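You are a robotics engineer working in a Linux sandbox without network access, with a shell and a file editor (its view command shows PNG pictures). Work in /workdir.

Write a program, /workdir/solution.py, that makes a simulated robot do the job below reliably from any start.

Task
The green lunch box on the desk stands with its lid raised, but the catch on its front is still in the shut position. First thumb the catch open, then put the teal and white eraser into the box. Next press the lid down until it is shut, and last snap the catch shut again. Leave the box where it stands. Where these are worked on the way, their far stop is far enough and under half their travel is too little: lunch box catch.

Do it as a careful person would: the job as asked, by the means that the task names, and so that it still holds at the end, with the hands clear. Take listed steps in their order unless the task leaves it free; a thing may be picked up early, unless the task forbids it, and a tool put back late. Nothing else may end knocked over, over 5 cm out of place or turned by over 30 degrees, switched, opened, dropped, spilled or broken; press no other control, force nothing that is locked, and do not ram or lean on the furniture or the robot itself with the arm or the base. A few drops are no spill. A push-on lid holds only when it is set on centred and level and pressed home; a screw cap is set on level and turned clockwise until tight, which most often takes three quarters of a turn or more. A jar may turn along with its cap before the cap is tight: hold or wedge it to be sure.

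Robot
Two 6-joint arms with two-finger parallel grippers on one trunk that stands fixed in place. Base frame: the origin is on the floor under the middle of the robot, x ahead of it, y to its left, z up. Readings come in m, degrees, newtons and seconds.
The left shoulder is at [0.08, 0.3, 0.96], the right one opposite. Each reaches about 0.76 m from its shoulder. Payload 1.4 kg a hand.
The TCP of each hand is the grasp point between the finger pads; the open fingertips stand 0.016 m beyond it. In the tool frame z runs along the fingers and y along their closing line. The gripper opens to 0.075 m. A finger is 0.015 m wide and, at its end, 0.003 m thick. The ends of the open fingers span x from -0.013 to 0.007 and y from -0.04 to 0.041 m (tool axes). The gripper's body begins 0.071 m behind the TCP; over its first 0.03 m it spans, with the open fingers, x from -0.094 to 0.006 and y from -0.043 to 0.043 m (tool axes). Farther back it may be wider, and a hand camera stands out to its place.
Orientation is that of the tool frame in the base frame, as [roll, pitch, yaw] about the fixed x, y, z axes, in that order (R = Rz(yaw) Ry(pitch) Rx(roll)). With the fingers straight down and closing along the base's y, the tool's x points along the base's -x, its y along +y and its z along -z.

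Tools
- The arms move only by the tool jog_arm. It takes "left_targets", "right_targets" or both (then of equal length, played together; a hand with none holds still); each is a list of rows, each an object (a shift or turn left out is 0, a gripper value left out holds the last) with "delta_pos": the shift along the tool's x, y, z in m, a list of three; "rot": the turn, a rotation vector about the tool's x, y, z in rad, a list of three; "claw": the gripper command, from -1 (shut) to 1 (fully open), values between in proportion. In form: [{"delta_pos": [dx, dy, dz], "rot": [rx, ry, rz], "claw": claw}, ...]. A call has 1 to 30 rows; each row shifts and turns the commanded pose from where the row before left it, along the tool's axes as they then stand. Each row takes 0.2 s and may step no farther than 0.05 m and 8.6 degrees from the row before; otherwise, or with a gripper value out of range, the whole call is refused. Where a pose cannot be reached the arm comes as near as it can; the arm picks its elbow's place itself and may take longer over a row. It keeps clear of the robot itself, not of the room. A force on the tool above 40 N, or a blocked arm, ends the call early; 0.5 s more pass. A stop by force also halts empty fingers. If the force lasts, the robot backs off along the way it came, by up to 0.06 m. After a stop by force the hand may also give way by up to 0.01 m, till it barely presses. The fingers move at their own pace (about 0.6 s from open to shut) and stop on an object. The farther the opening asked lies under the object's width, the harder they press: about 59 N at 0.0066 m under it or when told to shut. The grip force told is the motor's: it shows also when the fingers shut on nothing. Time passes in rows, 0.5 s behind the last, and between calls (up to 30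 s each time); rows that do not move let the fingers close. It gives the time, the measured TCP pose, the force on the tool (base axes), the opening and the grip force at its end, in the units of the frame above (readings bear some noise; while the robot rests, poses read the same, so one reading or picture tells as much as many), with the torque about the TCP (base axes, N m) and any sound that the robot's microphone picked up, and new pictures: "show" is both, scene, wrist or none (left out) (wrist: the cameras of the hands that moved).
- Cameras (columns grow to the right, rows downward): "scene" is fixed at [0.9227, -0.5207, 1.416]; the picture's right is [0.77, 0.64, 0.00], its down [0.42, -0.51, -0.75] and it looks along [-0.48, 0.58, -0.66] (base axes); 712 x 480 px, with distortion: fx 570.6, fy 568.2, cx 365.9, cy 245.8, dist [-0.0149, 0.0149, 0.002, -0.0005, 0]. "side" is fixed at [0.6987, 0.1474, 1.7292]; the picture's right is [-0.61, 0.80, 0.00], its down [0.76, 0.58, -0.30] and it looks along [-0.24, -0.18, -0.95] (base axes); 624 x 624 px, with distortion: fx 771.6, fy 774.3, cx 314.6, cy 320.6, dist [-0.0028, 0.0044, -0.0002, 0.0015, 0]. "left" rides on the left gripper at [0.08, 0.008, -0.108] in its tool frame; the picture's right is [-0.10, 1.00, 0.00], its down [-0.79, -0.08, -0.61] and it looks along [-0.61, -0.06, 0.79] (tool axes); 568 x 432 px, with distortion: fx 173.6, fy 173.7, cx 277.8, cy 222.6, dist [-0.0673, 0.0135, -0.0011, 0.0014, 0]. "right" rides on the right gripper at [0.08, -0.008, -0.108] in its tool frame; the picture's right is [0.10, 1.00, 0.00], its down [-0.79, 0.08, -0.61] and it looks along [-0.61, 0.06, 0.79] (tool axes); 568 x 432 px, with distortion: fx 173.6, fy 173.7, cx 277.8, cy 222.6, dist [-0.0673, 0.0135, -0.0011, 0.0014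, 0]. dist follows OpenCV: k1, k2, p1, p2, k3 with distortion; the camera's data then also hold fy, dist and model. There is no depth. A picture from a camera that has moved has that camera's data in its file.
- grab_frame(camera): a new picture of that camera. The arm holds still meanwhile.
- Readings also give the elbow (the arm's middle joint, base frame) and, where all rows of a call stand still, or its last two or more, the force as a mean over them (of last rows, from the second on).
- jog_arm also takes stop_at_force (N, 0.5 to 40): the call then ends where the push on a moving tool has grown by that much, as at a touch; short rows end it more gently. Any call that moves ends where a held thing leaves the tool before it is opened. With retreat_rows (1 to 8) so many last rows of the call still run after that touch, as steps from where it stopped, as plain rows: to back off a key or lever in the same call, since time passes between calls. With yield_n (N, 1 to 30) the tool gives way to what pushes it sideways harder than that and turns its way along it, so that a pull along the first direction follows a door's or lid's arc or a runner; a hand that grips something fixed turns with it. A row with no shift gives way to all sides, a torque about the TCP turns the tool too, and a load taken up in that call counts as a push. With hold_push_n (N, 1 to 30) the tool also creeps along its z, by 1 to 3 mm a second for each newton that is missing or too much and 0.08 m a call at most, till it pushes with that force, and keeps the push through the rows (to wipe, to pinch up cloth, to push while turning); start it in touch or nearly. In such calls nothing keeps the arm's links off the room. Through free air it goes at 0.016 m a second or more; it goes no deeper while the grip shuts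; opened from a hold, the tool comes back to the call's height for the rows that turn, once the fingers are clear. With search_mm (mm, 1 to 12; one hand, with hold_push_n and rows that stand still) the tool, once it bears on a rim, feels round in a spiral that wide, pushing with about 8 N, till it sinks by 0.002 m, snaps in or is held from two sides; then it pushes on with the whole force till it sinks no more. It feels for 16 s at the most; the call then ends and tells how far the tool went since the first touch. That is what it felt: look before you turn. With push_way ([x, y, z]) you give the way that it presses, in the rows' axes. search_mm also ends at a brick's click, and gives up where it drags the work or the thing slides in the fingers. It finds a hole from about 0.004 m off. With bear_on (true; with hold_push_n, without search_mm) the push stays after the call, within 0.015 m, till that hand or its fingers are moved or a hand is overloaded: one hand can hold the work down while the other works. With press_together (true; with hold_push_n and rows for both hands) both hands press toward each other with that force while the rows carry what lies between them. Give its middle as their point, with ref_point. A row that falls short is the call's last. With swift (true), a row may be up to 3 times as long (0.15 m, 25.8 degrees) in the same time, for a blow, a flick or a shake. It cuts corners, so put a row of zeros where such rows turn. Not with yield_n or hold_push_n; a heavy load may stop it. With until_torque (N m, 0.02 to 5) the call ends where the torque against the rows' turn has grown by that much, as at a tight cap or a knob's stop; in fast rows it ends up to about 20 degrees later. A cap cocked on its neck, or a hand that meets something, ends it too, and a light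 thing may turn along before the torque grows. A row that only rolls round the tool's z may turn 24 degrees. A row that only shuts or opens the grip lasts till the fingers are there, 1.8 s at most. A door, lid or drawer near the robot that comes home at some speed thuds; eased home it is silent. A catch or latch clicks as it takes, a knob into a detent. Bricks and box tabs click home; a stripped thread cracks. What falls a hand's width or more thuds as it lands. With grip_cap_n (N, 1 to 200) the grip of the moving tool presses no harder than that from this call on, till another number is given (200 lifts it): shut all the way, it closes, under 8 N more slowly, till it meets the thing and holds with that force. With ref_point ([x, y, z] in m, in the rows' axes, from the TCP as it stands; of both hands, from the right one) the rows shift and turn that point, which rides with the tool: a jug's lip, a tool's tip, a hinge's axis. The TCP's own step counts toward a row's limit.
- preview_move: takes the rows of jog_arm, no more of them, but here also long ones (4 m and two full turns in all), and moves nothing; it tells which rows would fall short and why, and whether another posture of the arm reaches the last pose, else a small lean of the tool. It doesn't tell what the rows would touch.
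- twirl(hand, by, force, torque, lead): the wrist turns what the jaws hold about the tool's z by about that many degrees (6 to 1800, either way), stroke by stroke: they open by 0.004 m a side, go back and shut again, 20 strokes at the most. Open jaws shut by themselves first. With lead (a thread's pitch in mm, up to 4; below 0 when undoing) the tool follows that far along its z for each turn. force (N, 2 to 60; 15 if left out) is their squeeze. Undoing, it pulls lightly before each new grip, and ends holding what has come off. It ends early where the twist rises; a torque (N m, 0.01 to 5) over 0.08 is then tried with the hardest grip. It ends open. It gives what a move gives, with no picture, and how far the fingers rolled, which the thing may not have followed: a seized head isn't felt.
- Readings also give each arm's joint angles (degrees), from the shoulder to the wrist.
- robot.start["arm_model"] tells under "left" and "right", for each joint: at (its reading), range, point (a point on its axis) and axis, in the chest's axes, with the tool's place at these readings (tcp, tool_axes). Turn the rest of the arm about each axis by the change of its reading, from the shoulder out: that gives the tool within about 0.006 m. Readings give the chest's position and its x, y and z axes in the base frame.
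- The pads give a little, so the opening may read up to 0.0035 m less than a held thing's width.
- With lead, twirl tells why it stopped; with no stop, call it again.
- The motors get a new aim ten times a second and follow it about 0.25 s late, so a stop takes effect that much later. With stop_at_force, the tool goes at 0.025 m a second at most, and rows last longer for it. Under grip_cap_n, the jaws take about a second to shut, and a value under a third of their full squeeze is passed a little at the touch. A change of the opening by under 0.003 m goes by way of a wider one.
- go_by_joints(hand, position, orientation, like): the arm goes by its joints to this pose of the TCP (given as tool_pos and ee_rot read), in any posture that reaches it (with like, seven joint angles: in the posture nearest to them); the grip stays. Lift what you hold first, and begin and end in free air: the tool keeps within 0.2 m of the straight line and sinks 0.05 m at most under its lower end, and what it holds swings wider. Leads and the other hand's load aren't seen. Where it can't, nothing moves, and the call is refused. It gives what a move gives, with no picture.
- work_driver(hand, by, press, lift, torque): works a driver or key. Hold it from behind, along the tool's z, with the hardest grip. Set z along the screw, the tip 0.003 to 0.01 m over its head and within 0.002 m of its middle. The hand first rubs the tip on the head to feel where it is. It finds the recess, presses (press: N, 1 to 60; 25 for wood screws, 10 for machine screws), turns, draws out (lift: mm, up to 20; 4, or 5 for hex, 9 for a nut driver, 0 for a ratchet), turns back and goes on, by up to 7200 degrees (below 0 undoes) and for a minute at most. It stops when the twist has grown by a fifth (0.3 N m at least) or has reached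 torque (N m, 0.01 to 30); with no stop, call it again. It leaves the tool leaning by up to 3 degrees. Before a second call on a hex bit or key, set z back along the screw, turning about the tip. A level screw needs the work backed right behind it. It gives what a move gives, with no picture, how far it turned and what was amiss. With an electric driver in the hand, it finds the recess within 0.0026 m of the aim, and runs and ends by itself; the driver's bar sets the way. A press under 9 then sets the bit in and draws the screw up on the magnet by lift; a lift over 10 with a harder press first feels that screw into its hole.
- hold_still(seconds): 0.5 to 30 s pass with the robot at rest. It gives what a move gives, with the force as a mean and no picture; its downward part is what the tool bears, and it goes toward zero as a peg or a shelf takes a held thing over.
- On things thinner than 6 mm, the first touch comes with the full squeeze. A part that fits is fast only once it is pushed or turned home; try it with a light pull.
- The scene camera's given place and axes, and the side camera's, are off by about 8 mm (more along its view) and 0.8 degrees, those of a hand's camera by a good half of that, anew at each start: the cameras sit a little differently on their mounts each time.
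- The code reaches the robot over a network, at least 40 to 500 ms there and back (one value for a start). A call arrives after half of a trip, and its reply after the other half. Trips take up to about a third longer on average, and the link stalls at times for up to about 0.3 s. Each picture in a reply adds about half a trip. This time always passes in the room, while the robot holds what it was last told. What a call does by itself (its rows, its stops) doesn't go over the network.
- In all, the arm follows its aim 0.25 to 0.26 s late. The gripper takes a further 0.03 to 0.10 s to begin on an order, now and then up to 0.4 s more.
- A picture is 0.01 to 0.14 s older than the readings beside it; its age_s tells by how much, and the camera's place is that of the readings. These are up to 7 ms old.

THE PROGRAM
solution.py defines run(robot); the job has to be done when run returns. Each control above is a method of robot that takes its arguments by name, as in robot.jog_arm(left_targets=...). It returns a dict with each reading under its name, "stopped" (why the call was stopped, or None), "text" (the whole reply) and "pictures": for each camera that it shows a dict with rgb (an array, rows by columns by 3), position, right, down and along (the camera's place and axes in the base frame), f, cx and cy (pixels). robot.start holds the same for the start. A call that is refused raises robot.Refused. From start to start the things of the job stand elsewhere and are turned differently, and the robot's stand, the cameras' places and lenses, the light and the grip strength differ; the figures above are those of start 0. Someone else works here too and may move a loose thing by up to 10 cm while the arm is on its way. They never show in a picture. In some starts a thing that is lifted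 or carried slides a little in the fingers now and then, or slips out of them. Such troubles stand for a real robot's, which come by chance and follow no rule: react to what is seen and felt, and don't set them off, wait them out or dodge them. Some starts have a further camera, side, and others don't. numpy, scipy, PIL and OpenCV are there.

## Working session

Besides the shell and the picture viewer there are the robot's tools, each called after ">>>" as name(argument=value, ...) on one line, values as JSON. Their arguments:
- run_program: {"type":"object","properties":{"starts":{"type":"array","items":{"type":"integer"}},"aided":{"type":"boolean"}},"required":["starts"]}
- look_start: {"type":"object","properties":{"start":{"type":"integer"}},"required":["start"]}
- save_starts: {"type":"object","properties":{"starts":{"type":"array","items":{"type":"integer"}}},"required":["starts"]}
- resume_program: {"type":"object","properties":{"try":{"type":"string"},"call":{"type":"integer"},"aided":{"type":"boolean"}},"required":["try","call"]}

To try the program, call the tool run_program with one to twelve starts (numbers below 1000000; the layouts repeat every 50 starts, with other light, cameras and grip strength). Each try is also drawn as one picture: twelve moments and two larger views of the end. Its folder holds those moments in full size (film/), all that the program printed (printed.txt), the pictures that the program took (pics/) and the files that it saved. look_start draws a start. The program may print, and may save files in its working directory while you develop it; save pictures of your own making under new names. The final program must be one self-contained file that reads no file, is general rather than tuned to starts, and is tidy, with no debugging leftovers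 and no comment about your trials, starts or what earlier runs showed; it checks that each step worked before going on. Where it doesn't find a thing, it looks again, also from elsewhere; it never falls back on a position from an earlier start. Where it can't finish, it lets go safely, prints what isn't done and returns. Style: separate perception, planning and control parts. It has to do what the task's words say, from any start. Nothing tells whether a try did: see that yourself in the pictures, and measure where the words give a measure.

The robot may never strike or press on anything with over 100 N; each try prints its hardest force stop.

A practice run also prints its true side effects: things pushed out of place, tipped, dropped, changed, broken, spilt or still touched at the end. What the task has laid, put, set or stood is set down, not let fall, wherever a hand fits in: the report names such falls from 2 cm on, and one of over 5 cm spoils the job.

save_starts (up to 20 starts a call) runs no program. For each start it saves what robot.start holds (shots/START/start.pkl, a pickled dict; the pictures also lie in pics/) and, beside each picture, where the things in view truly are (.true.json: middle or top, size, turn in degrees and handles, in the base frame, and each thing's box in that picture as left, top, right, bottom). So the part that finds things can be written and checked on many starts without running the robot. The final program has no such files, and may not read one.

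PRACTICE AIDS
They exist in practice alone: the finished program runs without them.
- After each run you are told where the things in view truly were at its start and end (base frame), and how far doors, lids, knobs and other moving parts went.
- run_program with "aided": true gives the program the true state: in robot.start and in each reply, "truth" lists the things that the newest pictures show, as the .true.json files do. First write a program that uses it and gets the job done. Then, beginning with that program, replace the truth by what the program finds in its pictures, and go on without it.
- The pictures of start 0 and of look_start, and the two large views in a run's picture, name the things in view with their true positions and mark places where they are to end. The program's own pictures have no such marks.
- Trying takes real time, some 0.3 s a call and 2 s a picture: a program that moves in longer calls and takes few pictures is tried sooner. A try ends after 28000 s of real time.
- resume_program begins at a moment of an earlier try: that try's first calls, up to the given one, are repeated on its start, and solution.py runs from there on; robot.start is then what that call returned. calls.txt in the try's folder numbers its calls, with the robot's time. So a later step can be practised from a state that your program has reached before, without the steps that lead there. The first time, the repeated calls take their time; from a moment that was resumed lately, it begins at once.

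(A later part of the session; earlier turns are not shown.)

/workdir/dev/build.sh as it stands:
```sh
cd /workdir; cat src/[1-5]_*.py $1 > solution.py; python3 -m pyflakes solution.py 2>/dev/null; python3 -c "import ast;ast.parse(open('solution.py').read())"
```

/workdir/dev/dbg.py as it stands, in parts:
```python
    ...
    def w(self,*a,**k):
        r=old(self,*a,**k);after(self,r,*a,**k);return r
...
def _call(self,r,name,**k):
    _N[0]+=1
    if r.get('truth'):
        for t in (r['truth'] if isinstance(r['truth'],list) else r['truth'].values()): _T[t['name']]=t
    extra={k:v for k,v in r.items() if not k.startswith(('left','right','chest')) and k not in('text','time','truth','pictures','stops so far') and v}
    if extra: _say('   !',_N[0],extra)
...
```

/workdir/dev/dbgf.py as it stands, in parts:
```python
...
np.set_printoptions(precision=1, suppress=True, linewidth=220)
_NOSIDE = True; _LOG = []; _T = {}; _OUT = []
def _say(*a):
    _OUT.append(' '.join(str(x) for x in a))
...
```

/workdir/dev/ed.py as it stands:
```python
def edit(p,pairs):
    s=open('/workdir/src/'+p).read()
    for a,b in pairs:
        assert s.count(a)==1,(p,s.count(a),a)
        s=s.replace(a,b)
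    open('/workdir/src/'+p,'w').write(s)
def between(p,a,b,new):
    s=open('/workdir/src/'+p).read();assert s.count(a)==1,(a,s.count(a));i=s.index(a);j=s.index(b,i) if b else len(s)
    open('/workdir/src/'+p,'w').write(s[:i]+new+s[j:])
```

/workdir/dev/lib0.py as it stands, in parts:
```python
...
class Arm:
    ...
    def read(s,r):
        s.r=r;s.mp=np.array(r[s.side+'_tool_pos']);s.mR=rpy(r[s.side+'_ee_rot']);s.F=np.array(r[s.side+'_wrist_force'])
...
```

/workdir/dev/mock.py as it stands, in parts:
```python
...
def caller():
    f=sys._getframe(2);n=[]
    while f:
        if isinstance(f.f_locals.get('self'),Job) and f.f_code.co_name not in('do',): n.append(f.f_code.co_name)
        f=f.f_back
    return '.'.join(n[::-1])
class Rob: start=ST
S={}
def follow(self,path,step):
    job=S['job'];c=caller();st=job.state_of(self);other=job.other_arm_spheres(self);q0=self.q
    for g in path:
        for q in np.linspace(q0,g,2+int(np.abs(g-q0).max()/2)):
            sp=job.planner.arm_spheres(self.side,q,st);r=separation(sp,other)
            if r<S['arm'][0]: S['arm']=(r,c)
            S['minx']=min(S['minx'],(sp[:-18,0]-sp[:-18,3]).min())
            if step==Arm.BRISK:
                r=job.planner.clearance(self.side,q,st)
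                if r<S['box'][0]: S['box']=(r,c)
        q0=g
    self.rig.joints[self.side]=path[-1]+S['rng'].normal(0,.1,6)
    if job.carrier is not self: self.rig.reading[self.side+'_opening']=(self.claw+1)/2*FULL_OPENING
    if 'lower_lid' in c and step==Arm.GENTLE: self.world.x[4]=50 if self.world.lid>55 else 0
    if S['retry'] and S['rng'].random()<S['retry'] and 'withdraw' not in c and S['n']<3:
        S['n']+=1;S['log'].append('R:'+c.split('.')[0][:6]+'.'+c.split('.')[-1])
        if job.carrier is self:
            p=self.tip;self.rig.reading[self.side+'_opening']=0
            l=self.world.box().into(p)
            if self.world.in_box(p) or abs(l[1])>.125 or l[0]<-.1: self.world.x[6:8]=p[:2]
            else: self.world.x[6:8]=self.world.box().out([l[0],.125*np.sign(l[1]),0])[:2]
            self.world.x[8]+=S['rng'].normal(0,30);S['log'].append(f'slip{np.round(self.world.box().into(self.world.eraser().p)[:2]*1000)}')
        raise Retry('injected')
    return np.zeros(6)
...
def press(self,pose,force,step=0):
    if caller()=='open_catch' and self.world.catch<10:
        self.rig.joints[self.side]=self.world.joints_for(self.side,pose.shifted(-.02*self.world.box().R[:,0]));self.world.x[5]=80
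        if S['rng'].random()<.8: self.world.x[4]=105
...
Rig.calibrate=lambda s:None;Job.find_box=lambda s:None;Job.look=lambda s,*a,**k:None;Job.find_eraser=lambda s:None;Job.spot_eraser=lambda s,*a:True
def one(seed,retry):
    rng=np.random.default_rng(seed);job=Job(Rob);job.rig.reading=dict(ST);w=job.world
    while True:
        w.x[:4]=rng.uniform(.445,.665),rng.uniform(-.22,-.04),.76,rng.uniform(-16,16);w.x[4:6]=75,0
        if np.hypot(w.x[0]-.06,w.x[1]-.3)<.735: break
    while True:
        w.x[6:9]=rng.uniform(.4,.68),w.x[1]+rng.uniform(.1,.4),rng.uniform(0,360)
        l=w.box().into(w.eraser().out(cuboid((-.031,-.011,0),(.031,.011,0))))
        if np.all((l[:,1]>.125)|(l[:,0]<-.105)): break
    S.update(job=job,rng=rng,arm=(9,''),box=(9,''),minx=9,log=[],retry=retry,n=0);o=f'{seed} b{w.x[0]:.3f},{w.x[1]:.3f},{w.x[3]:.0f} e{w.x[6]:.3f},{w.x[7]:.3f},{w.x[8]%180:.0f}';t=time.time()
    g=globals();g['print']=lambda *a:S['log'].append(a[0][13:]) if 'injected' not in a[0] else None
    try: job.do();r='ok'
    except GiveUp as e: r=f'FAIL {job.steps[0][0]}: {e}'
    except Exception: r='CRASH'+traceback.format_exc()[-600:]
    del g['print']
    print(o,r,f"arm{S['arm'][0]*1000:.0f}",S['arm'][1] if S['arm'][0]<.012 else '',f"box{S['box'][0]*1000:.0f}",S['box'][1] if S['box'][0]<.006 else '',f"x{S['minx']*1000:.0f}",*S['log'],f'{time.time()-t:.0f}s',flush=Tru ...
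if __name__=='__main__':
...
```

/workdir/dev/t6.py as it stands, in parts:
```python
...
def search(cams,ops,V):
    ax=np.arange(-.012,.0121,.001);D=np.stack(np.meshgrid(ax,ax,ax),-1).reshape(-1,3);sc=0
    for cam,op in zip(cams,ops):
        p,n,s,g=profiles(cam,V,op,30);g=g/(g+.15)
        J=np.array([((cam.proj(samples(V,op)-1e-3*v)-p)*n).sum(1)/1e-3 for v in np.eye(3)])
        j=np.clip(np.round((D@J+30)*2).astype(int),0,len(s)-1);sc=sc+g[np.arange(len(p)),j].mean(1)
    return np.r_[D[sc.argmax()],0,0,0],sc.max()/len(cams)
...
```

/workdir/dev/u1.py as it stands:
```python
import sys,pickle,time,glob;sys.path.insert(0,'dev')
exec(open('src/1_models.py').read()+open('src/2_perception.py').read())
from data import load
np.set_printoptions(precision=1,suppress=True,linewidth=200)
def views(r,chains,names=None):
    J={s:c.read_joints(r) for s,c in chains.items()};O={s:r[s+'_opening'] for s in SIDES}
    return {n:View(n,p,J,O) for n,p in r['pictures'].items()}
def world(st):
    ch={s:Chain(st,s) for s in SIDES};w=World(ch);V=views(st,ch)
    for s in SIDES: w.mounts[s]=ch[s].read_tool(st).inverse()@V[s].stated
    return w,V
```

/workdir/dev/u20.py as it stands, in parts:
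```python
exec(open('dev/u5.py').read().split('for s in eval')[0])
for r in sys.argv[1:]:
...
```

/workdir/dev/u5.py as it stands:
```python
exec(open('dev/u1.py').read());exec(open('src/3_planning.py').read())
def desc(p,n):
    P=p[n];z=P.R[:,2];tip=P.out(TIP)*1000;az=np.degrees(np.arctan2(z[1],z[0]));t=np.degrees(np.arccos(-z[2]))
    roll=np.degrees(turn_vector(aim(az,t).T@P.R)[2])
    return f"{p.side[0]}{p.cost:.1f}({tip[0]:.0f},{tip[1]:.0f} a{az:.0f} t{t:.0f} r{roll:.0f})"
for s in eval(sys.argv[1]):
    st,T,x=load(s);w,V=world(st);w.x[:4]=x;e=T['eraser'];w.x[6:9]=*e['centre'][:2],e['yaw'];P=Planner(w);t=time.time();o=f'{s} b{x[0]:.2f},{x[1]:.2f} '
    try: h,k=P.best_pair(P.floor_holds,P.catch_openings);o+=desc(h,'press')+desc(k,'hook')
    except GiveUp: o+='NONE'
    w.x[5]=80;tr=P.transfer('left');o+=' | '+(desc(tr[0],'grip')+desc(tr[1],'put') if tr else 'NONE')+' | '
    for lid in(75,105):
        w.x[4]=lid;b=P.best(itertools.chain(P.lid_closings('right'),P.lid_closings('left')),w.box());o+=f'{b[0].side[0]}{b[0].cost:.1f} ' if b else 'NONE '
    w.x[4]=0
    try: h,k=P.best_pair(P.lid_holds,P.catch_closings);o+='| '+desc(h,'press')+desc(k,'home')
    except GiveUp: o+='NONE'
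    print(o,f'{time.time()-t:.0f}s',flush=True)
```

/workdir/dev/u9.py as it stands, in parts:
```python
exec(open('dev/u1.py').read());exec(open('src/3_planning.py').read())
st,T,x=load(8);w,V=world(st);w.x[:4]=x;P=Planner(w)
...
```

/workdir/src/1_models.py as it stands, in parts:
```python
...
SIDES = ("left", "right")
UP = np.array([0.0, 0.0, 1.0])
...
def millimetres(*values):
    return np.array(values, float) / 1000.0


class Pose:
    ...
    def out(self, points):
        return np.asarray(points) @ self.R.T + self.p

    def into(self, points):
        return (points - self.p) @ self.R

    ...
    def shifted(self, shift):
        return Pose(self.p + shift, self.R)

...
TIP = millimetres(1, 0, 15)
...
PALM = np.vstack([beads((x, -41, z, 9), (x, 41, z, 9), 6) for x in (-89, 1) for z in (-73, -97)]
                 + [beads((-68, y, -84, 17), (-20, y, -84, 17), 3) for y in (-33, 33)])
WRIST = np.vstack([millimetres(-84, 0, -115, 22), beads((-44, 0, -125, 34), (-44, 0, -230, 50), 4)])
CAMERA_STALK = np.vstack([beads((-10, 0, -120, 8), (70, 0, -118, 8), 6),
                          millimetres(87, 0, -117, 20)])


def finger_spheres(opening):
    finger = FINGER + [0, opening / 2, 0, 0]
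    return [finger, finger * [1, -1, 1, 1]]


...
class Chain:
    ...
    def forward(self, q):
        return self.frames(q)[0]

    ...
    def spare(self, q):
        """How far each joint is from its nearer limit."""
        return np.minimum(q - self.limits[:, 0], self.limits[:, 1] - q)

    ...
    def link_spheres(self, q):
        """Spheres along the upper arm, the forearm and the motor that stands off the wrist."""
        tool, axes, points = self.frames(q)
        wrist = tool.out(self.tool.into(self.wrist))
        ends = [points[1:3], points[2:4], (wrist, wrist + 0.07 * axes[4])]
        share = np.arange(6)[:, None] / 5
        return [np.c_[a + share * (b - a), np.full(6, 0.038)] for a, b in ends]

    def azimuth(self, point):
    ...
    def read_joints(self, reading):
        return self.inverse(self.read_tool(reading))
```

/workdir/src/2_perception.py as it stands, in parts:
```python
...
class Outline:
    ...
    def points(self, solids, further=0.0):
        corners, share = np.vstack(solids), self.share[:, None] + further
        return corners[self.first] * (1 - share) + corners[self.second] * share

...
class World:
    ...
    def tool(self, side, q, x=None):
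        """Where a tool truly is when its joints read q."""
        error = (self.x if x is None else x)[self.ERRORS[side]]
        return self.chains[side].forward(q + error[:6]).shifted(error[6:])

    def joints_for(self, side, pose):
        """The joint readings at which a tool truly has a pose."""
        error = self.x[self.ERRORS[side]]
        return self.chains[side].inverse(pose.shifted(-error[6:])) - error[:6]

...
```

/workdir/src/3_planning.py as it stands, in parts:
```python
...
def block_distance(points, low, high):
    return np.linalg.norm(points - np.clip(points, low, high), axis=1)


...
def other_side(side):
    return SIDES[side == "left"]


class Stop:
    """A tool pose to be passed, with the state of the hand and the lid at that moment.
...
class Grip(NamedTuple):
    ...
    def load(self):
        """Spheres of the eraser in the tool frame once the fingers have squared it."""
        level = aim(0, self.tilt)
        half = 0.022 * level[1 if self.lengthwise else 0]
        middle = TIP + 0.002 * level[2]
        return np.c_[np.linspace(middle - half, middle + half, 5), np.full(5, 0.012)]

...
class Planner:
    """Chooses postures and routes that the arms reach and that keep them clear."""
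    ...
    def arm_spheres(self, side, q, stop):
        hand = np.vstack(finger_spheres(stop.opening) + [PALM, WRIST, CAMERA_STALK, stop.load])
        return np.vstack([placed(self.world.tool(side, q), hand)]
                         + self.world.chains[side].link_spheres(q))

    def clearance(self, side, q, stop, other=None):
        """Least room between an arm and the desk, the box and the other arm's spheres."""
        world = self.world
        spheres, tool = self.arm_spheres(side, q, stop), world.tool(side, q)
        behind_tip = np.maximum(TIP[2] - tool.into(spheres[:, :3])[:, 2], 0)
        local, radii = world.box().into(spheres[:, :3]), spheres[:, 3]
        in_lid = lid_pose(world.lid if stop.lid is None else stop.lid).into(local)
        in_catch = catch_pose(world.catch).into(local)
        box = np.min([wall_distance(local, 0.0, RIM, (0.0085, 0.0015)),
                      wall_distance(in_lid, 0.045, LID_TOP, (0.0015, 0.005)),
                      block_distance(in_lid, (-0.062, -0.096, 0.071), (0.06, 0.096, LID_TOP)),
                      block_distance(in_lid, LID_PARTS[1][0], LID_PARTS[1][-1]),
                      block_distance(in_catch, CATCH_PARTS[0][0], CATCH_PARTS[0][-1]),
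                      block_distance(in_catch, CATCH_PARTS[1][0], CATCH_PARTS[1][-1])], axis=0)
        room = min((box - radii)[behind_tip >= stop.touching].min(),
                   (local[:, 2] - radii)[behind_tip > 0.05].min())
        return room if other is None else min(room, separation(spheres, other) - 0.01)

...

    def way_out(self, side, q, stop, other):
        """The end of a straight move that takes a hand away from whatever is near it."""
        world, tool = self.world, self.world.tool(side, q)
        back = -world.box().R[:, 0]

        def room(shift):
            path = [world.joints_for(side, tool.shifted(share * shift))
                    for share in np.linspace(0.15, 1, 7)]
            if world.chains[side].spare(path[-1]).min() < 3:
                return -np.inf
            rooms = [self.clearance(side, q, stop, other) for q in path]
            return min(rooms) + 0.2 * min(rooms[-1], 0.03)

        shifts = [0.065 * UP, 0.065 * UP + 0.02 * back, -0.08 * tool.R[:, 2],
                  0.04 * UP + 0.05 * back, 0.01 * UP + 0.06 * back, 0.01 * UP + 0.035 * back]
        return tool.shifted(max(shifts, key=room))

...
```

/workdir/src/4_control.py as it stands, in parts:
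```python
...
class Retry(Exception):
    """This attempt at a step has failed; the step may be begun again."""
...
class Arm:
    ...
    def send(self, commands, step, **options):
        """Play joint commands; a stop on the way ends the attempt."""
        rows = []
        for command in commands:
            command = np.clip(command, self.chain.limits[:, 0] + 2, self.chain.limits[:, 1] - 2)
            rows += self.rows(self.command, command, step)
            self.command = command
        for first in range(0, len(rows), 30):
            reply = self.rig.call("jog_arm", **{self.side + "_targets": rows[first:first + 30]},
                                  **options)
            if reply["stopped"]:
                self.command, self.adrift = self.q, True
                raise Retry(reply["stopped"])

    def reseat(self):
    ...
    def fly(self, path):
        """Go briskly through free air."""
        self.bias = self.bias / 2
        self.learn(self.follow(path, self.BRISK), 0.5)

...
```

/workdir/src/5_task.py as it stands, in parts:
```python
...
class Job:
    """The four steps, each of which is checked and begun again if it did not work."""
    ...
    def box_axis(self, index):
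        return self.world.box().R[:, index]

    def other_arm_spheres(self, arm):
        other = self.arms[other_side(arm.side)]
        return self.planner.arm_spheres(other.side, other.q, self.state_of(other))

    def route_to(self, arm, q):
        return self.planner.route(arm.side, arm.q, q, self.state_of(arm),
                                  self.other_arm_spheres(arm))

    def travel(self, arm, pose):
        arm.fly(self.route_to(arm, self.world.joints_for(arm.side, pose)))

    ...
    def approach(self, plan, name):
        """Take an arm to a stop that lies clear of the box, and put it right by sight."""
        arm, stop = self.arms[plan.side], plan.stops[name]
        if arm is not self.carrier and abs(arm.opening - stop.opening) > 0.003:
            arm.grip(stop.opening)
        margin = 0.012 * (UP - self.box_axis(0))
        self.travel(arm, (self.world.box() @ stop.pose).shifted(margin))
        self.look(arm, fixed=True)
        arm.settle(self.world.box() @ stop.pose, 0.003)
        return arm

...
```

```bash
cd /workdir && cat > dev/u21.py <<'E'
exec(open('dev/u5.py').read().split('for s in eval')[0])
import re
from scipy.optimize import minimize
st,T,x=load(24);w,V=world(st);P=Planner(w);G=pickle.load(open('runs/016_start24/guard.pkl','rb'))
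from collections import Counter
print(Counter(re.sub(r'[\d.]+','#',(re.search(r'\(row \d+: ([^;]*)',t) or [0,t[:60]])[1]) for _,_,t in G))
B=[];F=[]
for side,Q,t in G:
    m=re.search(r'\(row (\d+): ([^;]*); short by ([\d.]+) m',t)
    if m and 'body' in m[2]:
        k=int(m[1])-3
        if k>=1: B.append((side,Q[k-1]+(Q[k]-Q[k-1])*max(0,1-float(m[3])/.008)))
    elif not m: F.append((side,Q[-1]))
def sph(side,q):
    S=P.arm_spheres(side,q,Stop());return np.vstack([S[:-18],S[-12:]])
names=['finger']*54+['palm']*30+['w0']+['wrist']*4+['stalk']*6+['cam']+['fore']*6+['motor']*6
SB=[sph(*b) for b in B];SF=[sph(*f) for f in F];print(len(SB),len(SF),len(names),len(SB[0]))
def d(S,p): return block_distance(S[:,:3],(0,-.43,p[2]),(p[0],.43,p[1]))-S[:,3]
for p in ([.19,.868,.81],[.17,.86,.81],[.16,.85,.80]):
    D=np.array([d(S,p).min() for S in SB])*1000;DF=np.array([d(S,p).min() for S in SF])*1000
    print(p,np.percentile(D,[0,10,25,50,75,90,100]),'free',np.percentile(DF,[0,5,10,25]))
p=[.17,.86,.81];by={}
for S,b in zip(SB,B):
    i=d(S,p).argmin();by.setdefault(names[i],[]).append(round(d(S,p).min()*1000))
for k,v in by.items(): print(k,sorted(v))
E
python3 dev/u21.py '[]'
```

```text
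Counter({'every row is in reach': 188, "the arm would meet the robot's body": 92, "the arm can't take that pose from this posture": 15, 'the arm would meet the other arm': 11})
92 188 108 108
[0.19, 0.868, 0.81] [-38.  -26.7 -20.  -18.7  -9.   -0.2  71.3] free [-33.5 -17.  -11.    3. ]
[0.17, 0.86, 0.81] [-38.  -14.4  -9.   -2.2   3.2  13.8  79.3] free [-23.7  -4.9   0.6  16.2]
[0.16, 0.85, 0.8] [-38.   -4.8   2.6   7.6  13.8  25.4  89.3] free [-11.8   6.   11.9  27.3]
stalk [14]
cam [-14, -14, -13, -12, -12, -11, -10, -7, -6, -5, -5, -5, -5, -5, -5, -4, -4, -4, -4, -3, -3, -3, -3, -3, -2, -2, -2, -2, -2, -1, -1, 0, 0, 0, 1, 1, 2, 3, 3, 3, 7, 7, 9, 18, 58, 79]
palm [-9, -9, -9, -9, -2, -1, -1, 1, 1, 2, 3, 6, 6, 7, 8, 9, 9, 10, 10, 12, 15, 16, 17, 18, 20, 70]
motor [-38, -38, -38, -29, -27, -26, -21, -19, -13, -10, -9, -8, -6, 0, 3]
wrist [-16, -12, -9, -7]
```

```bash
cd /workdir && cat >> dev/u21.py <<'E'
print('---')
from scipy.optimize import least_squares
grp=np.array([['finger','palm','w0','wrist','stalk','cam','fore','motor'].index(n) for n in names])
def dd(S,v):
    off=np.array([0,v[3],v[3],v[4],v[5],v[5],0,v[6]])[grp];return (d(S,v[:3])+off).min()
v0=np.array([.17,.86,.81,0,0,0,.02])
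r=least_squares(lambda v:np.r_[[dd(S,v)*1000 for S in SB],[min(dd(S,v),0)*1000 for S in SF],(v-v0)*50],v0,loss='cauchy',f_scale=3,x_scale=.01)
print(r.x*1000);res=np.array([dd(S,r.x)*1000 for S in SB]);print(np.sort(res).round())
for i in np.argsort(-res)[:8]:
    side,q=B[i];t=w.tool(side,q);print(round(res[i]),side,q,t.out(TIP)*1000,t.R[:,2],names[d(SB[i],r.x[:3]).argmin()],SB[i][d(SB[i],r.x[:3]).argmin()]*1000)
q=np.array([80.1,46.8,92.2,13.5,136.5,-33.8]);S=sph('left',q);D=d(S,r.x[:3]);print('real',dd(S,r.x),[(n,round(D[np.array(names)==n].min()*1000)) for n in dict.fromkeys(names)])
E
python3 dev/u21.py '[]' | sed -n '/---/,$p'
```

```text
---
[193.2 885.1 773.5  16.9  39.2  19.9  38. ]
[-5. -5. -2. -2. -2. -2. -1. -1. -0. -0. -0. -0. -0. -0. -0. -0. -0. -0. -0. -0. -0. -0. -0. -0. -0. -0. -0. -0. -0. -0. -0. -0. -0. -0. -0. -0. -0. -0. -0. -0. -0. -0. -0. -0. -0. -0. -0. -0. -0.
 -0. -0. -0. -0. -0. -0. -0. -0. -0. -0. -0. -0. -0. -0. -0. -0. -0. -0. -0. -0. -0.  0.  0.  0.  1.  1.  2.  3.  3.  4.  4.  5.  5.  6.  8.  8.  8.  8.  9. 12. 43. 53. 74.]
74 right [ -1.1 -34.9 147.6  29.3  86.1  -5. ] [ 300.  -296.   908.6] [ 0.6  0.1 -0.8] cam [ 151.5 -309.5  959.3   20. ]
53 right [  9.1 -32.6 151.8  24.5  87.5  -3.4] [ 292.  -257.6  882.7] [ 0.6  0.1 -0.8] cam [ 148.4 -291.4  938.    20. ]
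43 right [ 26.6 -17.4 145.8  34.3 104.3  -6.8] [ 263.  -254.1  856.6] [ 0.4 -0.1 -0.9] palm [ 211.3 -211.6  926.9    9. ]
12 right [  4.1 -42.8 164.3  17.   90.7   0.8] [ 276.  -286.2  855.8] [ 0.7  0.  -0.7] cam [ 124.3 -294.   897.6   20. ]
9 left [ 45.5 -20.6 163.    6.9 105.5 -65.8] [284.  197.7 836.1] [ 0.5 -0.2 -0.8] palm [178. 136. 886.   9.]
8 right [ 37.8  -5.9 156.2   6.8  92.  -85.4] [ 298.  -179.9  804.3] [ 0.3  0.2 -0.9] palm [ 188.7 -143.3  869.4    9. ]
8 left [ 69.4  41.  100.7  19.4 107.9 -48.1] [297.  -80.9 770.6] [ 0.4 -0.2 -0.9] palm [ 191.3 -131.7  832.1    9. ]
8 right [ 65.4  30.9 113.2  20.4 103.6 -49.5] [289.   17.5 781.8] [ 0.3  0.1 -0.9] palm [190.1  73.2 849.9   9. ]
real -0.00014306131744774853 [('finger', 1), ('palm', -17), ('w0', -8), ('wrist', -15), ('stalk', 5), ('cam', -4), ('fore', 72), ('motor', 6)]
```

```bash
cd /workdir && cat >> dev/u21.py <<'E'
print('===')
J={s:w.chains[s].read_joints(st) for s in SIDES};nm=['finger']*54+['palm']*30+['w0']+['wrist']*4+['stalk']*6+['cam']+['upper']*6+['fore']*6+['motor']*6
def sep(side,q):
    S=P.arm_spheres(side,q,Stop(opening=.075));o=other_side(side);O=P.arm_spheres(o,J[o],Stop(opening=.075));D=cdist(S[:,:3],O[:,:3])-S[:,3:]-O[:,3];i,j=np.unravel_index(D.argmin(),D.shape);return round(D.min()*1000),nm[i],nm[j]
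free=[]
for side,Q,t in G:
    m=re.search(r'\(row (\d+): ([^;]*); short by ([\d.]+) m',t)
    if m and 'other' in m[2]:
        k=int(m[1])-3;print(k,m[3],sep(side,Q[max(k,0)]), sep(side,Q[max(k-1,0)]))
    if m and 'posture' in m[2]: print('posture',int(m[1])-3,m[3],w.chains[side].spare(Q[max(int(m[1])-3,0)]))
    elif not m: free.append(min(sep(side,q) for q in Q[::3]))
print(sorted(free)[:8])
E
python3 dev/u21.py '[]' | sed -n '/===/,$p'
```

```text
===
posture -1 0.163 [115.6  39.7  11.8  11.9  66.6  88.1]
posture -1 0.108 [112.3  34.1  11.8  21.8  40.3  94.3]
22 0.007 (44, 'wrist', 'upper') (44, 'wrist', 'upper')
posture -1 0.076 [115.1  37.7  11.8  24.   77.1  53.1]
-1 0.016 (-19, 'motor', 'wrist') (-19, 'motor', 'wrist')
-1 0.027 (-24, 'motor', 'finger') (-24, 'motor', 'finger')
0 0.004 (14, 'motor', 'finger') (14, 'motor', 'finger')
posture -1 0.039 [116.9  35.6  11.8  14.3  52.9 100.7]
posture -1 0.136 [113.2  35.7  11.8  14.2  41.8  86.9]
-1 0.113 (4, 'palm', 'finger') (4, 'palm', 'finger')
posture -1 0.053 [118.6  35.6  11.8  19.6  62.5  15.6]
2 0.006 (-14, 'palm', 'finger') (-12, 'palm', 'finger')
-1 0.003 (23, 'palm', 'finger') (23, 'palm', 'finger')
posture -1 0.091 [123.3  48.   11.8  12.3  76.1  89.2]
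posture -1 0.033 [120.9  42.7  11.8  27.7  77.2 100.4]
posture -1 0.036 [113.2  27.1  11.8  20.5  31.5 108.6]
posture -1 0.063 [112.1  41.9  11.8  19.8  35.7 100. ]
posture -1 0.076 [125.1  48.   11.8  12.6  82.3 103.3]
posture -1 0.143 [111.4  33.   11.8  24.5  55.   87.6]
-1 0.029 (17, 'palm', 'finger') (17, 'palm', 'finger')
posture -1 0.044 [116.   36.3  11.8  25.2  79.   49.4]
23 0.006 (48, 'wrist', 'upper') (47, 'wrist', 'upper')
-1 0.039 (-33, 'motor', 'palm') (-33, 'motor', 'palm')
posture -1 0.048 [114.5  36.9  11.8  29.   56.1 115.9]
posture -1 0.027 [119.2  44.2  11.8   8.6  48.6  93.1]
20 0.01 (21, 'wrist', 'upper') (20, 'wrist', 'upper')
[(-17, 'finger', 'finger'), (-15, 'cam', 'finger'), (-14, 'finger', 'finger'), (-3, 'palm', 'finger'), (18, 'motor', 'palm'), (22, 'finger', 'finger'), (33, 'finger', 'finger'), (38, 'motor', 'motor')]
```

```bash
cd /workdir && python3 - <<'E'
exec(open('dev/ed.py').read())
edit('1_models.py',[('''                          millimetres(87, 0, -117, 20)])
''','''                          millimetres(87, 0, -117, 20)])
HAND_BODY = np.vstack([PALM, WRIST, CAMERA_STALK])
BEAM_ZONE = millimetres((-50, -450, 774), (193, 450, 885))
'''),
('''        """Spheres along the upper arm, the forearm and the motor that stands off the wrist."""''',
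 '''        """Spheres of the shoulder, the two long links and the motor beside the wrist."""'''),
('''        return [np.c_[a + share * (b - a), np.full(6, 0.038)] for a, b in ends]
''','''        return [np.r_[points[1], 0.08][None]] + [np.c_[a + share * (b - a), np.full(6, 0.038)]
                                                 for a, b in ends]
''')])
edit('3_planning.py',[("finger_spheres(stop.opening) + [PALM, WRIST, CAMERA_STALK, stop.load]","finger_spheres(stop.opening) + [HAND_BODY, stop.load]"),
('''    def clearance(self, side, q, stop, other=None):
        """Least room between an arm and the desk, the box and the other arm's spheres."""''',
'''    def beam_clearance(self, side, q):
        """Room to the zone round the robot's beam that it will not let a hand enter.

        The robot goes by its own readings there, so this room is surer and counts double.
        """
        hand = self.world.chains[side].forward(q).out(HAND_BODY[:, :3])
        return 2 * (block_distance(hand, *BEAM_ZONE).min() - 0.002)

    def clearance(self, side, q, stop, other=None):
        """Least room between an arm and the desk, the box, the beam and the other arm."""'''),
('''                   (local[:, 2] - radii)[behind_tip > 0.05].min())
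''','''                   (local[:, 2] - radii)[behind_tip > 0.05].min(), self.beam_clearance(side, q))
''')])
edit('4_control.py',[('''        """Play joint commands; a stop on the way ends the attempt."""''','''        """Play joint commands; a stop or a row out of reach ends the attempt."""'''),
('''            if reply["stopped"]:
                self.command, self.adrift = self.q, True
                raise Retry(reply["stopped"])
''','''            if reply["stopped"] or "out of reach" in reply["text"]:
                self.command, self.adrift = self.q, True
                raise Retry(reply["stopped"] or f"the {self.side} arm fell short of its way")
''')])
s=open('dev/dbg.py').read()
s=s.replace("if not k.startswith(('left','right','chest')) and","if (not k.startswith(('left','right','chest')) or 'reach' in k or 'short' in k) and")
open('dev/dbg.py','w').write(s)
s=open('dev/mock.py').read()
s=s.replace("if caller()=='open_catch' and self.world.catch<10:","if caller()=='open_catch':").replace("    self.rig.joints[self.side]=path[-1]+","    if path: self.rig.joints[self.side]=path[-1]+")
s=s.replace("S['minx']=min(S['minx'],(sp[:-18,0]-sp[:-18,3]).min())","S['minx']=min(S['minx'],job.planner.beam_clearance(self.side,q)/2+.002)")
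s=s.replace("    S.update(job=job","    if NEAR: w.x[0]=rng.uniform(.435,.475);w.x[6]=max(w.x[6],.4);w.x[7]=max(w.x[7],w.x[1]+.19)\n    S.update(job=job").replace("class Rob:","import os;NEAR=os.environ.get('NEAR')\nclass Rob:")
s=s.replace("def one(seed","_bp=Planner.best_pair\ndef bp(self,*a):\n    r=_bp(self,*a);z=list(r[1].stops.values())[-1].pose.R[:,2];S['log'].append(f'{r[1].side[0]}t{np.degrees(np.arccos(-z[2])):.0f}a{np.degrees(np.arctan2(z[1],z[0])):.0f}');return r\nPlanner.best_pair=bp\ndef one(seed")
open('dev/mock.py','w').write(s)
E
export OMP_NUM_THREADS=1 NEAR=1; (python3 dev/mock.py 'range(200,216)' > dev/mk0.txt & python3 dev/mock.py 'range(216,232)' > dev/mk1.txt; wait); cat dev/mk0.txt dev/mk1.txt | cut -c1-200
```

```text
200 b0.456,-0.100,-15 e0.450,0.172,18 ok arm19  box8  x6 lt35a-10 put:l25 rt50a0 27s
201 b0.473,-0.097,1 e0.442,0.166,140 ok arm27  box17  x11 lt35a-10 put:l25 lt50a0 34s
202 b0.458,-0.140,10 e0.592,0.050,158 ok arm15  box17  x10 rt20a-10 put:l30 rt50a-20 32s
203 b0.460,-0.158,-13 e0.465,0.037,130 ok arm19  box-4 shut_catch.approach.travel x0 rt40a0 put:l30 lt50a0 27s
204 b0.466,-0.074,4 e0.416,0.116,170 ok arm29  box17  x10 lt40a-10 put:l25 lt50a0 32s
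205 b0.453,-0.145,-12 e0.671,0.225,39 ok arm19  box4 shut_catch.approach.travel x1 rt40a0 put:l45 rt50a0 36s
206 b0.469,-0.150,16 e0.490,0.217,38 ok arm22  box13  x14 lt55a-30 put:l30 rt40a-20 38s
207 b0.469,-0.131,12 e0.561,0.212,173 ok arm15  box1 shut_catch.approach.travel x3 rt25a-10 put:l25 lt50a-30 36s
208 b0.469,-0.097,-9 e0.553,0.281,104 ok arm27  box21  x22 lt35a-10 put:l25 rt50a0 27s
209 b0.449,-0.115,6 e0.612,0.198,40 ok arm21  box9  x1 lt35a-20 put:l30 rt45a-10 34s
210 b0.460,-0.097,-3 e0.515,0.141,112 ok arm22  box14  x8 rt35a0 put:l25 lt50a0 27s
211 b0.472,-0.152,-9 e0.580,0.045,178 ok arm16  box16  x14 rt40a0 put:l30 lt50a0 26s
212 b0.465,-0.167,-1 e0.679,0.124,86 ok arm26  box-4 shut_catch.approach.travel x0 lt50a-10 put:l45L lt45a-20 31s
213 b0.469,-0.093,-3 e0.511,0.126,121 ok arm22  box16  x10 rt40a0 put:l25 lt50a0 34s
214 b0.474,-0.144,-14 e0.653,0.096,118 ok arm22  box17  x12 lt35a-10 put:l45 lt50a0 22s
215 b0.448,-0.126,-14 e0.527,0.148,135 ok arm8 shut_catch.approach.travel box-4 shut_catch.approach.travel x0 lt35a-10 put:l25 rt50a0 27s
216 b0.457,-0.089,-5 e0.567,0.212,169 ok arm19  box2 shut_catch.approach.travel x1 rt40a0 put:l25 lt50a0 27s
217 b0.462,-0.089,7 e0.584,0.113,146 ok arm22  box17  x2 lt45a-10 put:l25 lt50a-10 34s
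218 b0.443,-0.112,10 e0.578,0.078,93 ok arm16  box0 shut_catch.approach.travel x2 rt20a-10 put:l35 rt45a-10 33s
219 b0.445,-0.167,10 e0.411,0.023,79 ok arm24  box16  x0 lt50a-30 put:r20 rt40a-20 32s
220 b0.468,-0.044,11 e0.445,0.149,95 ok arm12  box20  x13 rt40a0 put:r40 lt50a0 33s
221 b0.447,-0.173,13 e0.588,0.023,136 ok arm25  box9  x0 lt55a-30 put:l35 rt45a-30 32s
222 b0.457,-0.093,7 e0.643,0.275,29 ok arm20  box12  x0 lt45a-10 put:l35 lt45a-10 39s
223 b0.451,-0.146,6 e0.487,0.163,73 ok arm18  box-4 shut_catch.approach.travel x0 rt15a-10 put:r40 rt50a-20 32s
224 b0.445,-0.174,4 e0.431,0.163,49 ok arm15  box9  x3 rt15a-10 put:r35 rt45a-20 30s
225 b0.451,-0.142,16 e0.464,0.155,146 ok arm22  box18  x0 lt55a-30 put:l40 rt40a-20 45s
226 b0.453,-0.094,14 e0.632,0.189,39 ok arm16  box9  x6 rt25a-10 put:l40 lt45a-20 34s
227 b0.437,-0.132,-10 e0.504,0.224,125 ok arm4 shut_catch.approach.travel box-4 shut_catch.approach.travel x0 rt35a0 put:l25 rt45a0 23s
228 b0.451,-0.139,0 e0.479,0.186,114 ok arm17  box-1 shut_catch.approach.travel x0 lt45a-10 put:l30 rt50a-10 34s
229 b0.463,-0.055,-16 e0.485,0.231,141 ok arm25  box18  x11 lt35a-10 put:l20 rt50a0 31s
230 b0.475,-0.127,13 e0.678,0.093,153 ok arm14  box10  x12 rt25a-10 put:l45 lt40a-20 40s
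231 b0.460,-0.063,-11 e0.514,0.202,153 ok arm29  box20  x12 lt35a-10 put:l20 rt50a0 25s
```

```bash
cd /workdir && python3 - <<'E'
exec(open('dev/ed.py').read())
edit('3_planning.py',[('''    def way_out(self''','''    def standoff(self, side, stop, other):
        """The joint angles a little short of a stop, where the arm's error does no harm."""
        box = self.world.box()
        options = [self.world.joints_for(side, box @ stop.pose.shifted(millimetres(x, 0, z)))
                   for x, z in ((-12, 12), (-6, 14), (0, 17))]
        return max(options, key=lambda q: min(self.clearance(side, q, stop, other), 0.02))

    def way_out(self''')])
edit('5_task.py',[('''        margin = 0.012 * (UP - self.box_axis(0))
        self.travel(arm, (self.world.box() @ stop.pose).shifted(margin))
''','''        standoff = self.planner.standoff(arm.side, stop, self.other_arm_spheres(arm))
        arm.fly(self.route_to(arm, standoff))
''')])
s=open('dev/mock.py').read()
s=s.replace("S['minx']=min(S['minx'],job.planner.beam_clearance(self.side,q)/2+.002)","S['minx']=min(S['minx'],(job.planner.beam_clearance(self.side,q)/2+.002,c[-25:]+str(np.round(self.world.box().into(self.world.tool(self.side,q).out(TIP))*1000))))").replace("minx=9","minx=(9,'')").replace("""f"x{S['minx']*1000:.0f}",""","""f"x{S['minx'][0]*1000:.0f}",S['minx'][1] if S['minx'][0]<.004 else '',""")
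open('dev/mock.py','w').write(s)
E
export OMP_NUM_THREADS=1 NEAR=1; (python3 dev/mock.py '[203,205,207,209,212,215,216,217]' > dev/mk0.txt & python3 dev/mock.py '[218,219,221,222,223,225,227,228]' > dev/mk1.txt; wait); cat dev/mk0.txt dev/mk1.txt | cut -c1-220
```

```text
203 b0.460,-0.158,-13 e0.465,0.037,130 ok arm19  box10  x8  rt40a0 put:l30 lt50a0 30s
205 b0.453,-0.145,-12 e0.671,0.225,39 ok arm22  box13  x1 open_catch[-113.   -0.   30.] rt40a0 put:l45 rt50a0 35s
207 b0.469,-0.131,12 e0.561,0.212,173 ok arm15  box22  x13  rt25a-10 put:l25 lt50a-30 35s
209 b0.449,-0.115,6 e0.612,0.198,40 ok arm21  box16  x1 open_catch[-113.    0.   30.] lt35a-20 put:l30 rt45a-10 34s
212 b0.465,-0.167,-1 e0.679,0.124,86 ok arm26  box14  x5  lt50a-10 put:l45L lt45a-20 32s
215 b0.448,-0.126,-14 e0.527,0.148,135 ok arm23  box18  x10  lt35a-10 put:l25 rt50a0 28s
216 b0.457,-0.089,-5 e0.567,0.212,169 ok arm19  box16  x1 open_catch[-113.   -0.   30.] rt40a0 put:l25 lt50a0 31s
217 b0.462,-0.089,7 e0.584,0.113,146 ok arm22  box17  x2 open_catch[-113.    0.   30.] lt45a-10 put:l25 lt50a-10 32s
218 b0.443,-0.112,10 e0.578,0.078,93 ok arm16  box16  x11  rt20a-10 put:l35 rt45a-10 41s
219 b0.445,-0.167,10 e0.411,0.023,79 ok arm24  box16  x0 open_catch[-113.    0.   30.] lt50a-30 put:r20 rt40a-20 36s
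221 b0.447,-0.173,13 e0.588,0.023,136 ok arm25  box12  x0 open_catch[-113.    0.   30.] lt55a-30 put:l35 rt45a-30 30s
222 b0.457,-0.093,7 e0.643,0.275,29 ok arm20  box15  x0 open_catch[-113.    0.   30.] lt45a-10 put:l35 lt45a-10 43s
223 b0.451,-0.146,6 e0.487,0.163,73 ok arm18  box15  x9  rt15a-10 put:r40 rt50a-20 30s
225 b0.451,-0.142,16 e0.464,0.155,146 ok arm22  box18  x0 open_catch[-113.    0.   30.] lt55a-30 put:l40 rt40a-20 44s
227 b0.437,-0.132,-10 e0.504,0.224,125 ok arm20  box10  x0 open_catch[-103.   -0.   38.] rt35a0 put:l25 rt45a0 29s
228 b0.451,-0.139,0 e0.479,0.186,114 ok arm22  box15  x0 open_catch[-113.    0.   30.] lt45a-10 put:l30 rt50a-10 38s
```

```bash
cd /workdir && sed -i "s/    if caller()=='open_catch':$/    if caller()=='open_catch' and force[2]!=-1.5:/" dev/mock.py && python3 - <<'E'
s=open('/workdir/dev/mock.py').read()
s=s.replace("if S['retry'] and S['rng'].random()<S['retry'] and","if S['retry'] and S['rng'].random()<S['retry']*(8 if job.carrier is self else 1) and")
s=s.replace("            p=self.tip;self","            p=self.world.tool(self.side,qs+(self.q-qs)*S['rng'].random()).out(TIP);self").replace("other=job.other_arm_spheres(self);q0=self.q","other=job.other_arm_spheres(self);qs=q0=self.q")
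s=s.replace("abs(l[1])>.125 or l[0]<-.1:","abs(l[1])>.13 or l[0]<-.1:").replace("[l[0],.125*np.sign(l[1]),0]","[l[0],.13*np.sign(l[1]),0]")
open('/workdir/dev/mock.py','w').write(s)
E
export OMP_NUM_THREADS=1; unset NEAR; (timeout 560 python3 dev/mock.py 'range(300,330)' 0.03 > dev/mk0.txt & timeout 560 python3 dev/mock.py 'range(330,360)' 0.03 > dev/mk1.txt; wait); cat dev/mk0.txt dev/mk1.txt | wc -l; cat dev/mk0.txt dev/mk1.txt | grep -c slip; cat dev/mk0.txt dev/mk1.txt | grep -v " ok arm[0-9]*  box[0-9]*  x[0-9]*  " | cut -c1-300
```

```text
30
24
```

```bash
cd /workdir && cat dev/mk0.txt dev/mk1.txt | sed 's/ [lr]t[0-9]*a-\?[0-9]*//g' | cut -c1-210
```

```text
300 b0.592,-0.119,-4 e0.470,0.207,119 ok arm23  box12  x76  R:open_c.approach R:stow_e.approach slip[-49. 212.] put:l40 R:shut_c.shut_catch 43s
301 b0.533,-0.184,-5 e0.660,0.181,84 ok arm24  box23  x32  R:open_c.hold_down R:stow_e.approach slip[23. 49.] 32s
302 b0.612,-0.093,16 e0.556,0.064,89 ok arm16  box13  x114  R:stow_e.approach slip[ -5. 130.] R:stow_e.approach slip[-9. 34.] 26s
303 b0.492,-0.145,10 e0.477,0.200,39 ok arm13  box17  x10  R:open_c.approach R:open_c.approach R:open_c.approach put:r45 77s
304 b0.569,-0.058,-4 e0.575,0.105,105 ok arm17  box13  x60  R:stow_e.lower slip[-1. 20.] 24s
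305 b0.602,-0.095,-2 e0.661,0.160,35 ok arm23  box20  x85  R:stow_e.approach slip[ 47. 215.] R:stow_e.pick slip[ 52. 214.] R:stow_e.approach slip[-11.  39.] 25s
306 b0.458,-0.166,-11 e0.641,0.225,126 ok arm15  box8  x6  R:stow_e.approach slip[-4. 20.] 28s
307 b0.584,-0.099,5 e0.653,0.071,43 ok arm25  box14  x74  R:stow_e.pick slip[ 87. 161.] R:stow_e.lower put:l45L R:shut_l.park 36s
308 b0.596,-0.121,11 e0.541,0.054,27 ok arm15  box16  x100  R:stow_e.pick slip[-18. 182.] R:stow_e.approach slip[-12. 164.] put:r35 R:shut_l.lower_lid 26s
309 b0.496,-0.209,15 e0.548,-0.018,177 ok arm22  box13  x49  R:stow_e.approach slip[-3.  0.] R:shut_l.lower_lid R:shut_c.park 22s
310 b0.559,-0.048,5 e0.591,0.128,89 ok arm23  box18  x76  R:open_c.approach R:stow_e.lower slip[-0. 19.] 52s
311 b0.478,-0.119,5 e0.423,0.169,167 ok arm19  box22  x17  R:stow_e.lower slip[ 0. 19.] 50s
312 b0.566,-0.155,2 e0.406,0.111,90 ok arm23  box21  x55  R:open_c.open_catch R:stow_e.lower slip[ 1. -1.] R:shut_l.lower_lid 37s
313 b0.584,-0.136,9 e0.513,0.147,117 ok arm15  box23  x81  R:stow_e.pick slip[-24. 288.] R:stow_e.lower slip[ 1. 39.] 30s
314 b0.648,-0.092,8 e0.472,0.095,145 ok arm20  box19  x112  R:stow_e.pick slip[-146.  212.] R:stow_e.approach slip[-45.  71.] 26s
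330 b0.661,-0.054,10 e0.477,0.302,74 ok arm25  box22  x119  R:open_c.park R:stow_e.approach slip[-4. 39.] 31s
331 b0.520,-0.158,-8 e0.486,0.195,161 ok arm26  box22  x26  R:open_c.approach R:stow_e.lower R:stow_e.lower slip[ 1. 40.] 42s
332 b0.474,-0.083,-7 e0.584,0.100,110 ok arm28  box12  x23  R:stow_e.pick slip[ 90. 191.] R:stow_e.lower slip[-1. -1.] R:shut_l.approach 27s
333 b0.647,-0.070,2 e0.626,0.321,43 ok arm26  box24  x116  R:stow_e.lower slip[-1. 39.] R:shut_l.approach 25s
334 b0.543,-0.148,-14 e0.489,0.047,124 ok arm24  box18  x40  R:stow_e.approach slip[-5. 20.] 22s
335 b0.517,-0.136,-8 e0.506,0.248,113 ok arm22  box21  x26  R:open_c.approach R:stow_e.pick slip[-64. 377.] R:stow_e.pick slip[-64. 376.] put:l35 54s
336 b0.457,-0.145,0 e0.615,0.145,98 ok arm20  box14  x13  put:l30L R:shut_l.lower_lid 35s
337 b0.451,-0.168,9 e0.657,0.119,52 ok arm13  box16  x11  R:open_c.let_up R:stow_e.travel R:stow_e.lower slip[19. 19.] 53s
338 b0.610,-0.048,-1 e0.570,0.311,59 ok arm21  box14  x79  R:stow_e.approach slip[ -5. 130.] R:stow_e.lower slip[18. 21.] R:shut_l.lower_lid 38s
339 b0.509,-0.057,14 e0.468,0.206,162 ok arm15  box16  x31  R:open_c.open_catch put:l40 R:shut_l.lower_lid 63s
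340 b0.627,-0.119,9 e0.587,0.272,29 ok arm23  box24  x107  put:l45 23s
341 b0.579,-0.131,-1 e0.600,0.246,64 ok arm28  box22  x69  R:stow_e.pick slip[ 17. 379.] R:stow_e.pick slip[ 20. 376.] R:stow_e.travel put:l40 39s
342 b0.577,-0.135,-12 e0.433,0.110,118 ok arm22  box24  x64  put:l40 23s
343 b0.466,-0.165,-7 e0.474,-0.014,11 ok arm19  box10  x7  R:open_c.open_catch put:r10 R:shut_l.lower_lid R:shut_c.approach 54s
344 b0.599,-0.146,15 e0.502,0.232,174 ok arm18  box21  x101  R:stow_e.lower slip[-0. 40.] 20s
```

```bash
cd /workdir && cat > dev/force.py <<'E'


_FORCE = {(517,-155):dict(o=(-30,55),c=(-30,45)), (502,-166):dict(o=(-30,50),c=(-20,40))}
_F = {}
_old_init=Job.__init__
def _init(self,robot):
    _old_init(self,robot)
    tr=robot.start['truth'];tr=tr if isinstance(tr,list) else list(tr.values())
    b=[t for t in tr if t['name']=='lunch box'][0]
    _F.update(_FORCE.get((round(b['centre'][0]*1000),round(b['centre'][1]*1000)),{}));_say('FORCE',_F)
Job.__init__=_init
def _forced(name,key):
    old=getattr(Planner,name)
    def f(self,side):
        for p in old(self,side):
            if key in _F:
                z=list(p.stops.values())[-1].pose.R[:,2];t=np.degrees(np.arccos(-z[2]));a=np.degrees(np.arctan2(z[1],z[0]))
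                p.cost=((a-_F[key][0])/3)**2+((t-_F[key][1])/3)**2
            yield p
    setattr(Planner,name,f)
_forced('catch_openings','o');_forced('catch_closings','c')
E
sed -i 's/^_NOSIDE = True/_NOSIDE = False/' dev/dbg.py; cat dev/dbg.py dev/force.py > dev/dbgf.py && sh dev/build.sh dev/dbgf.py
```

```text
(no output)
```

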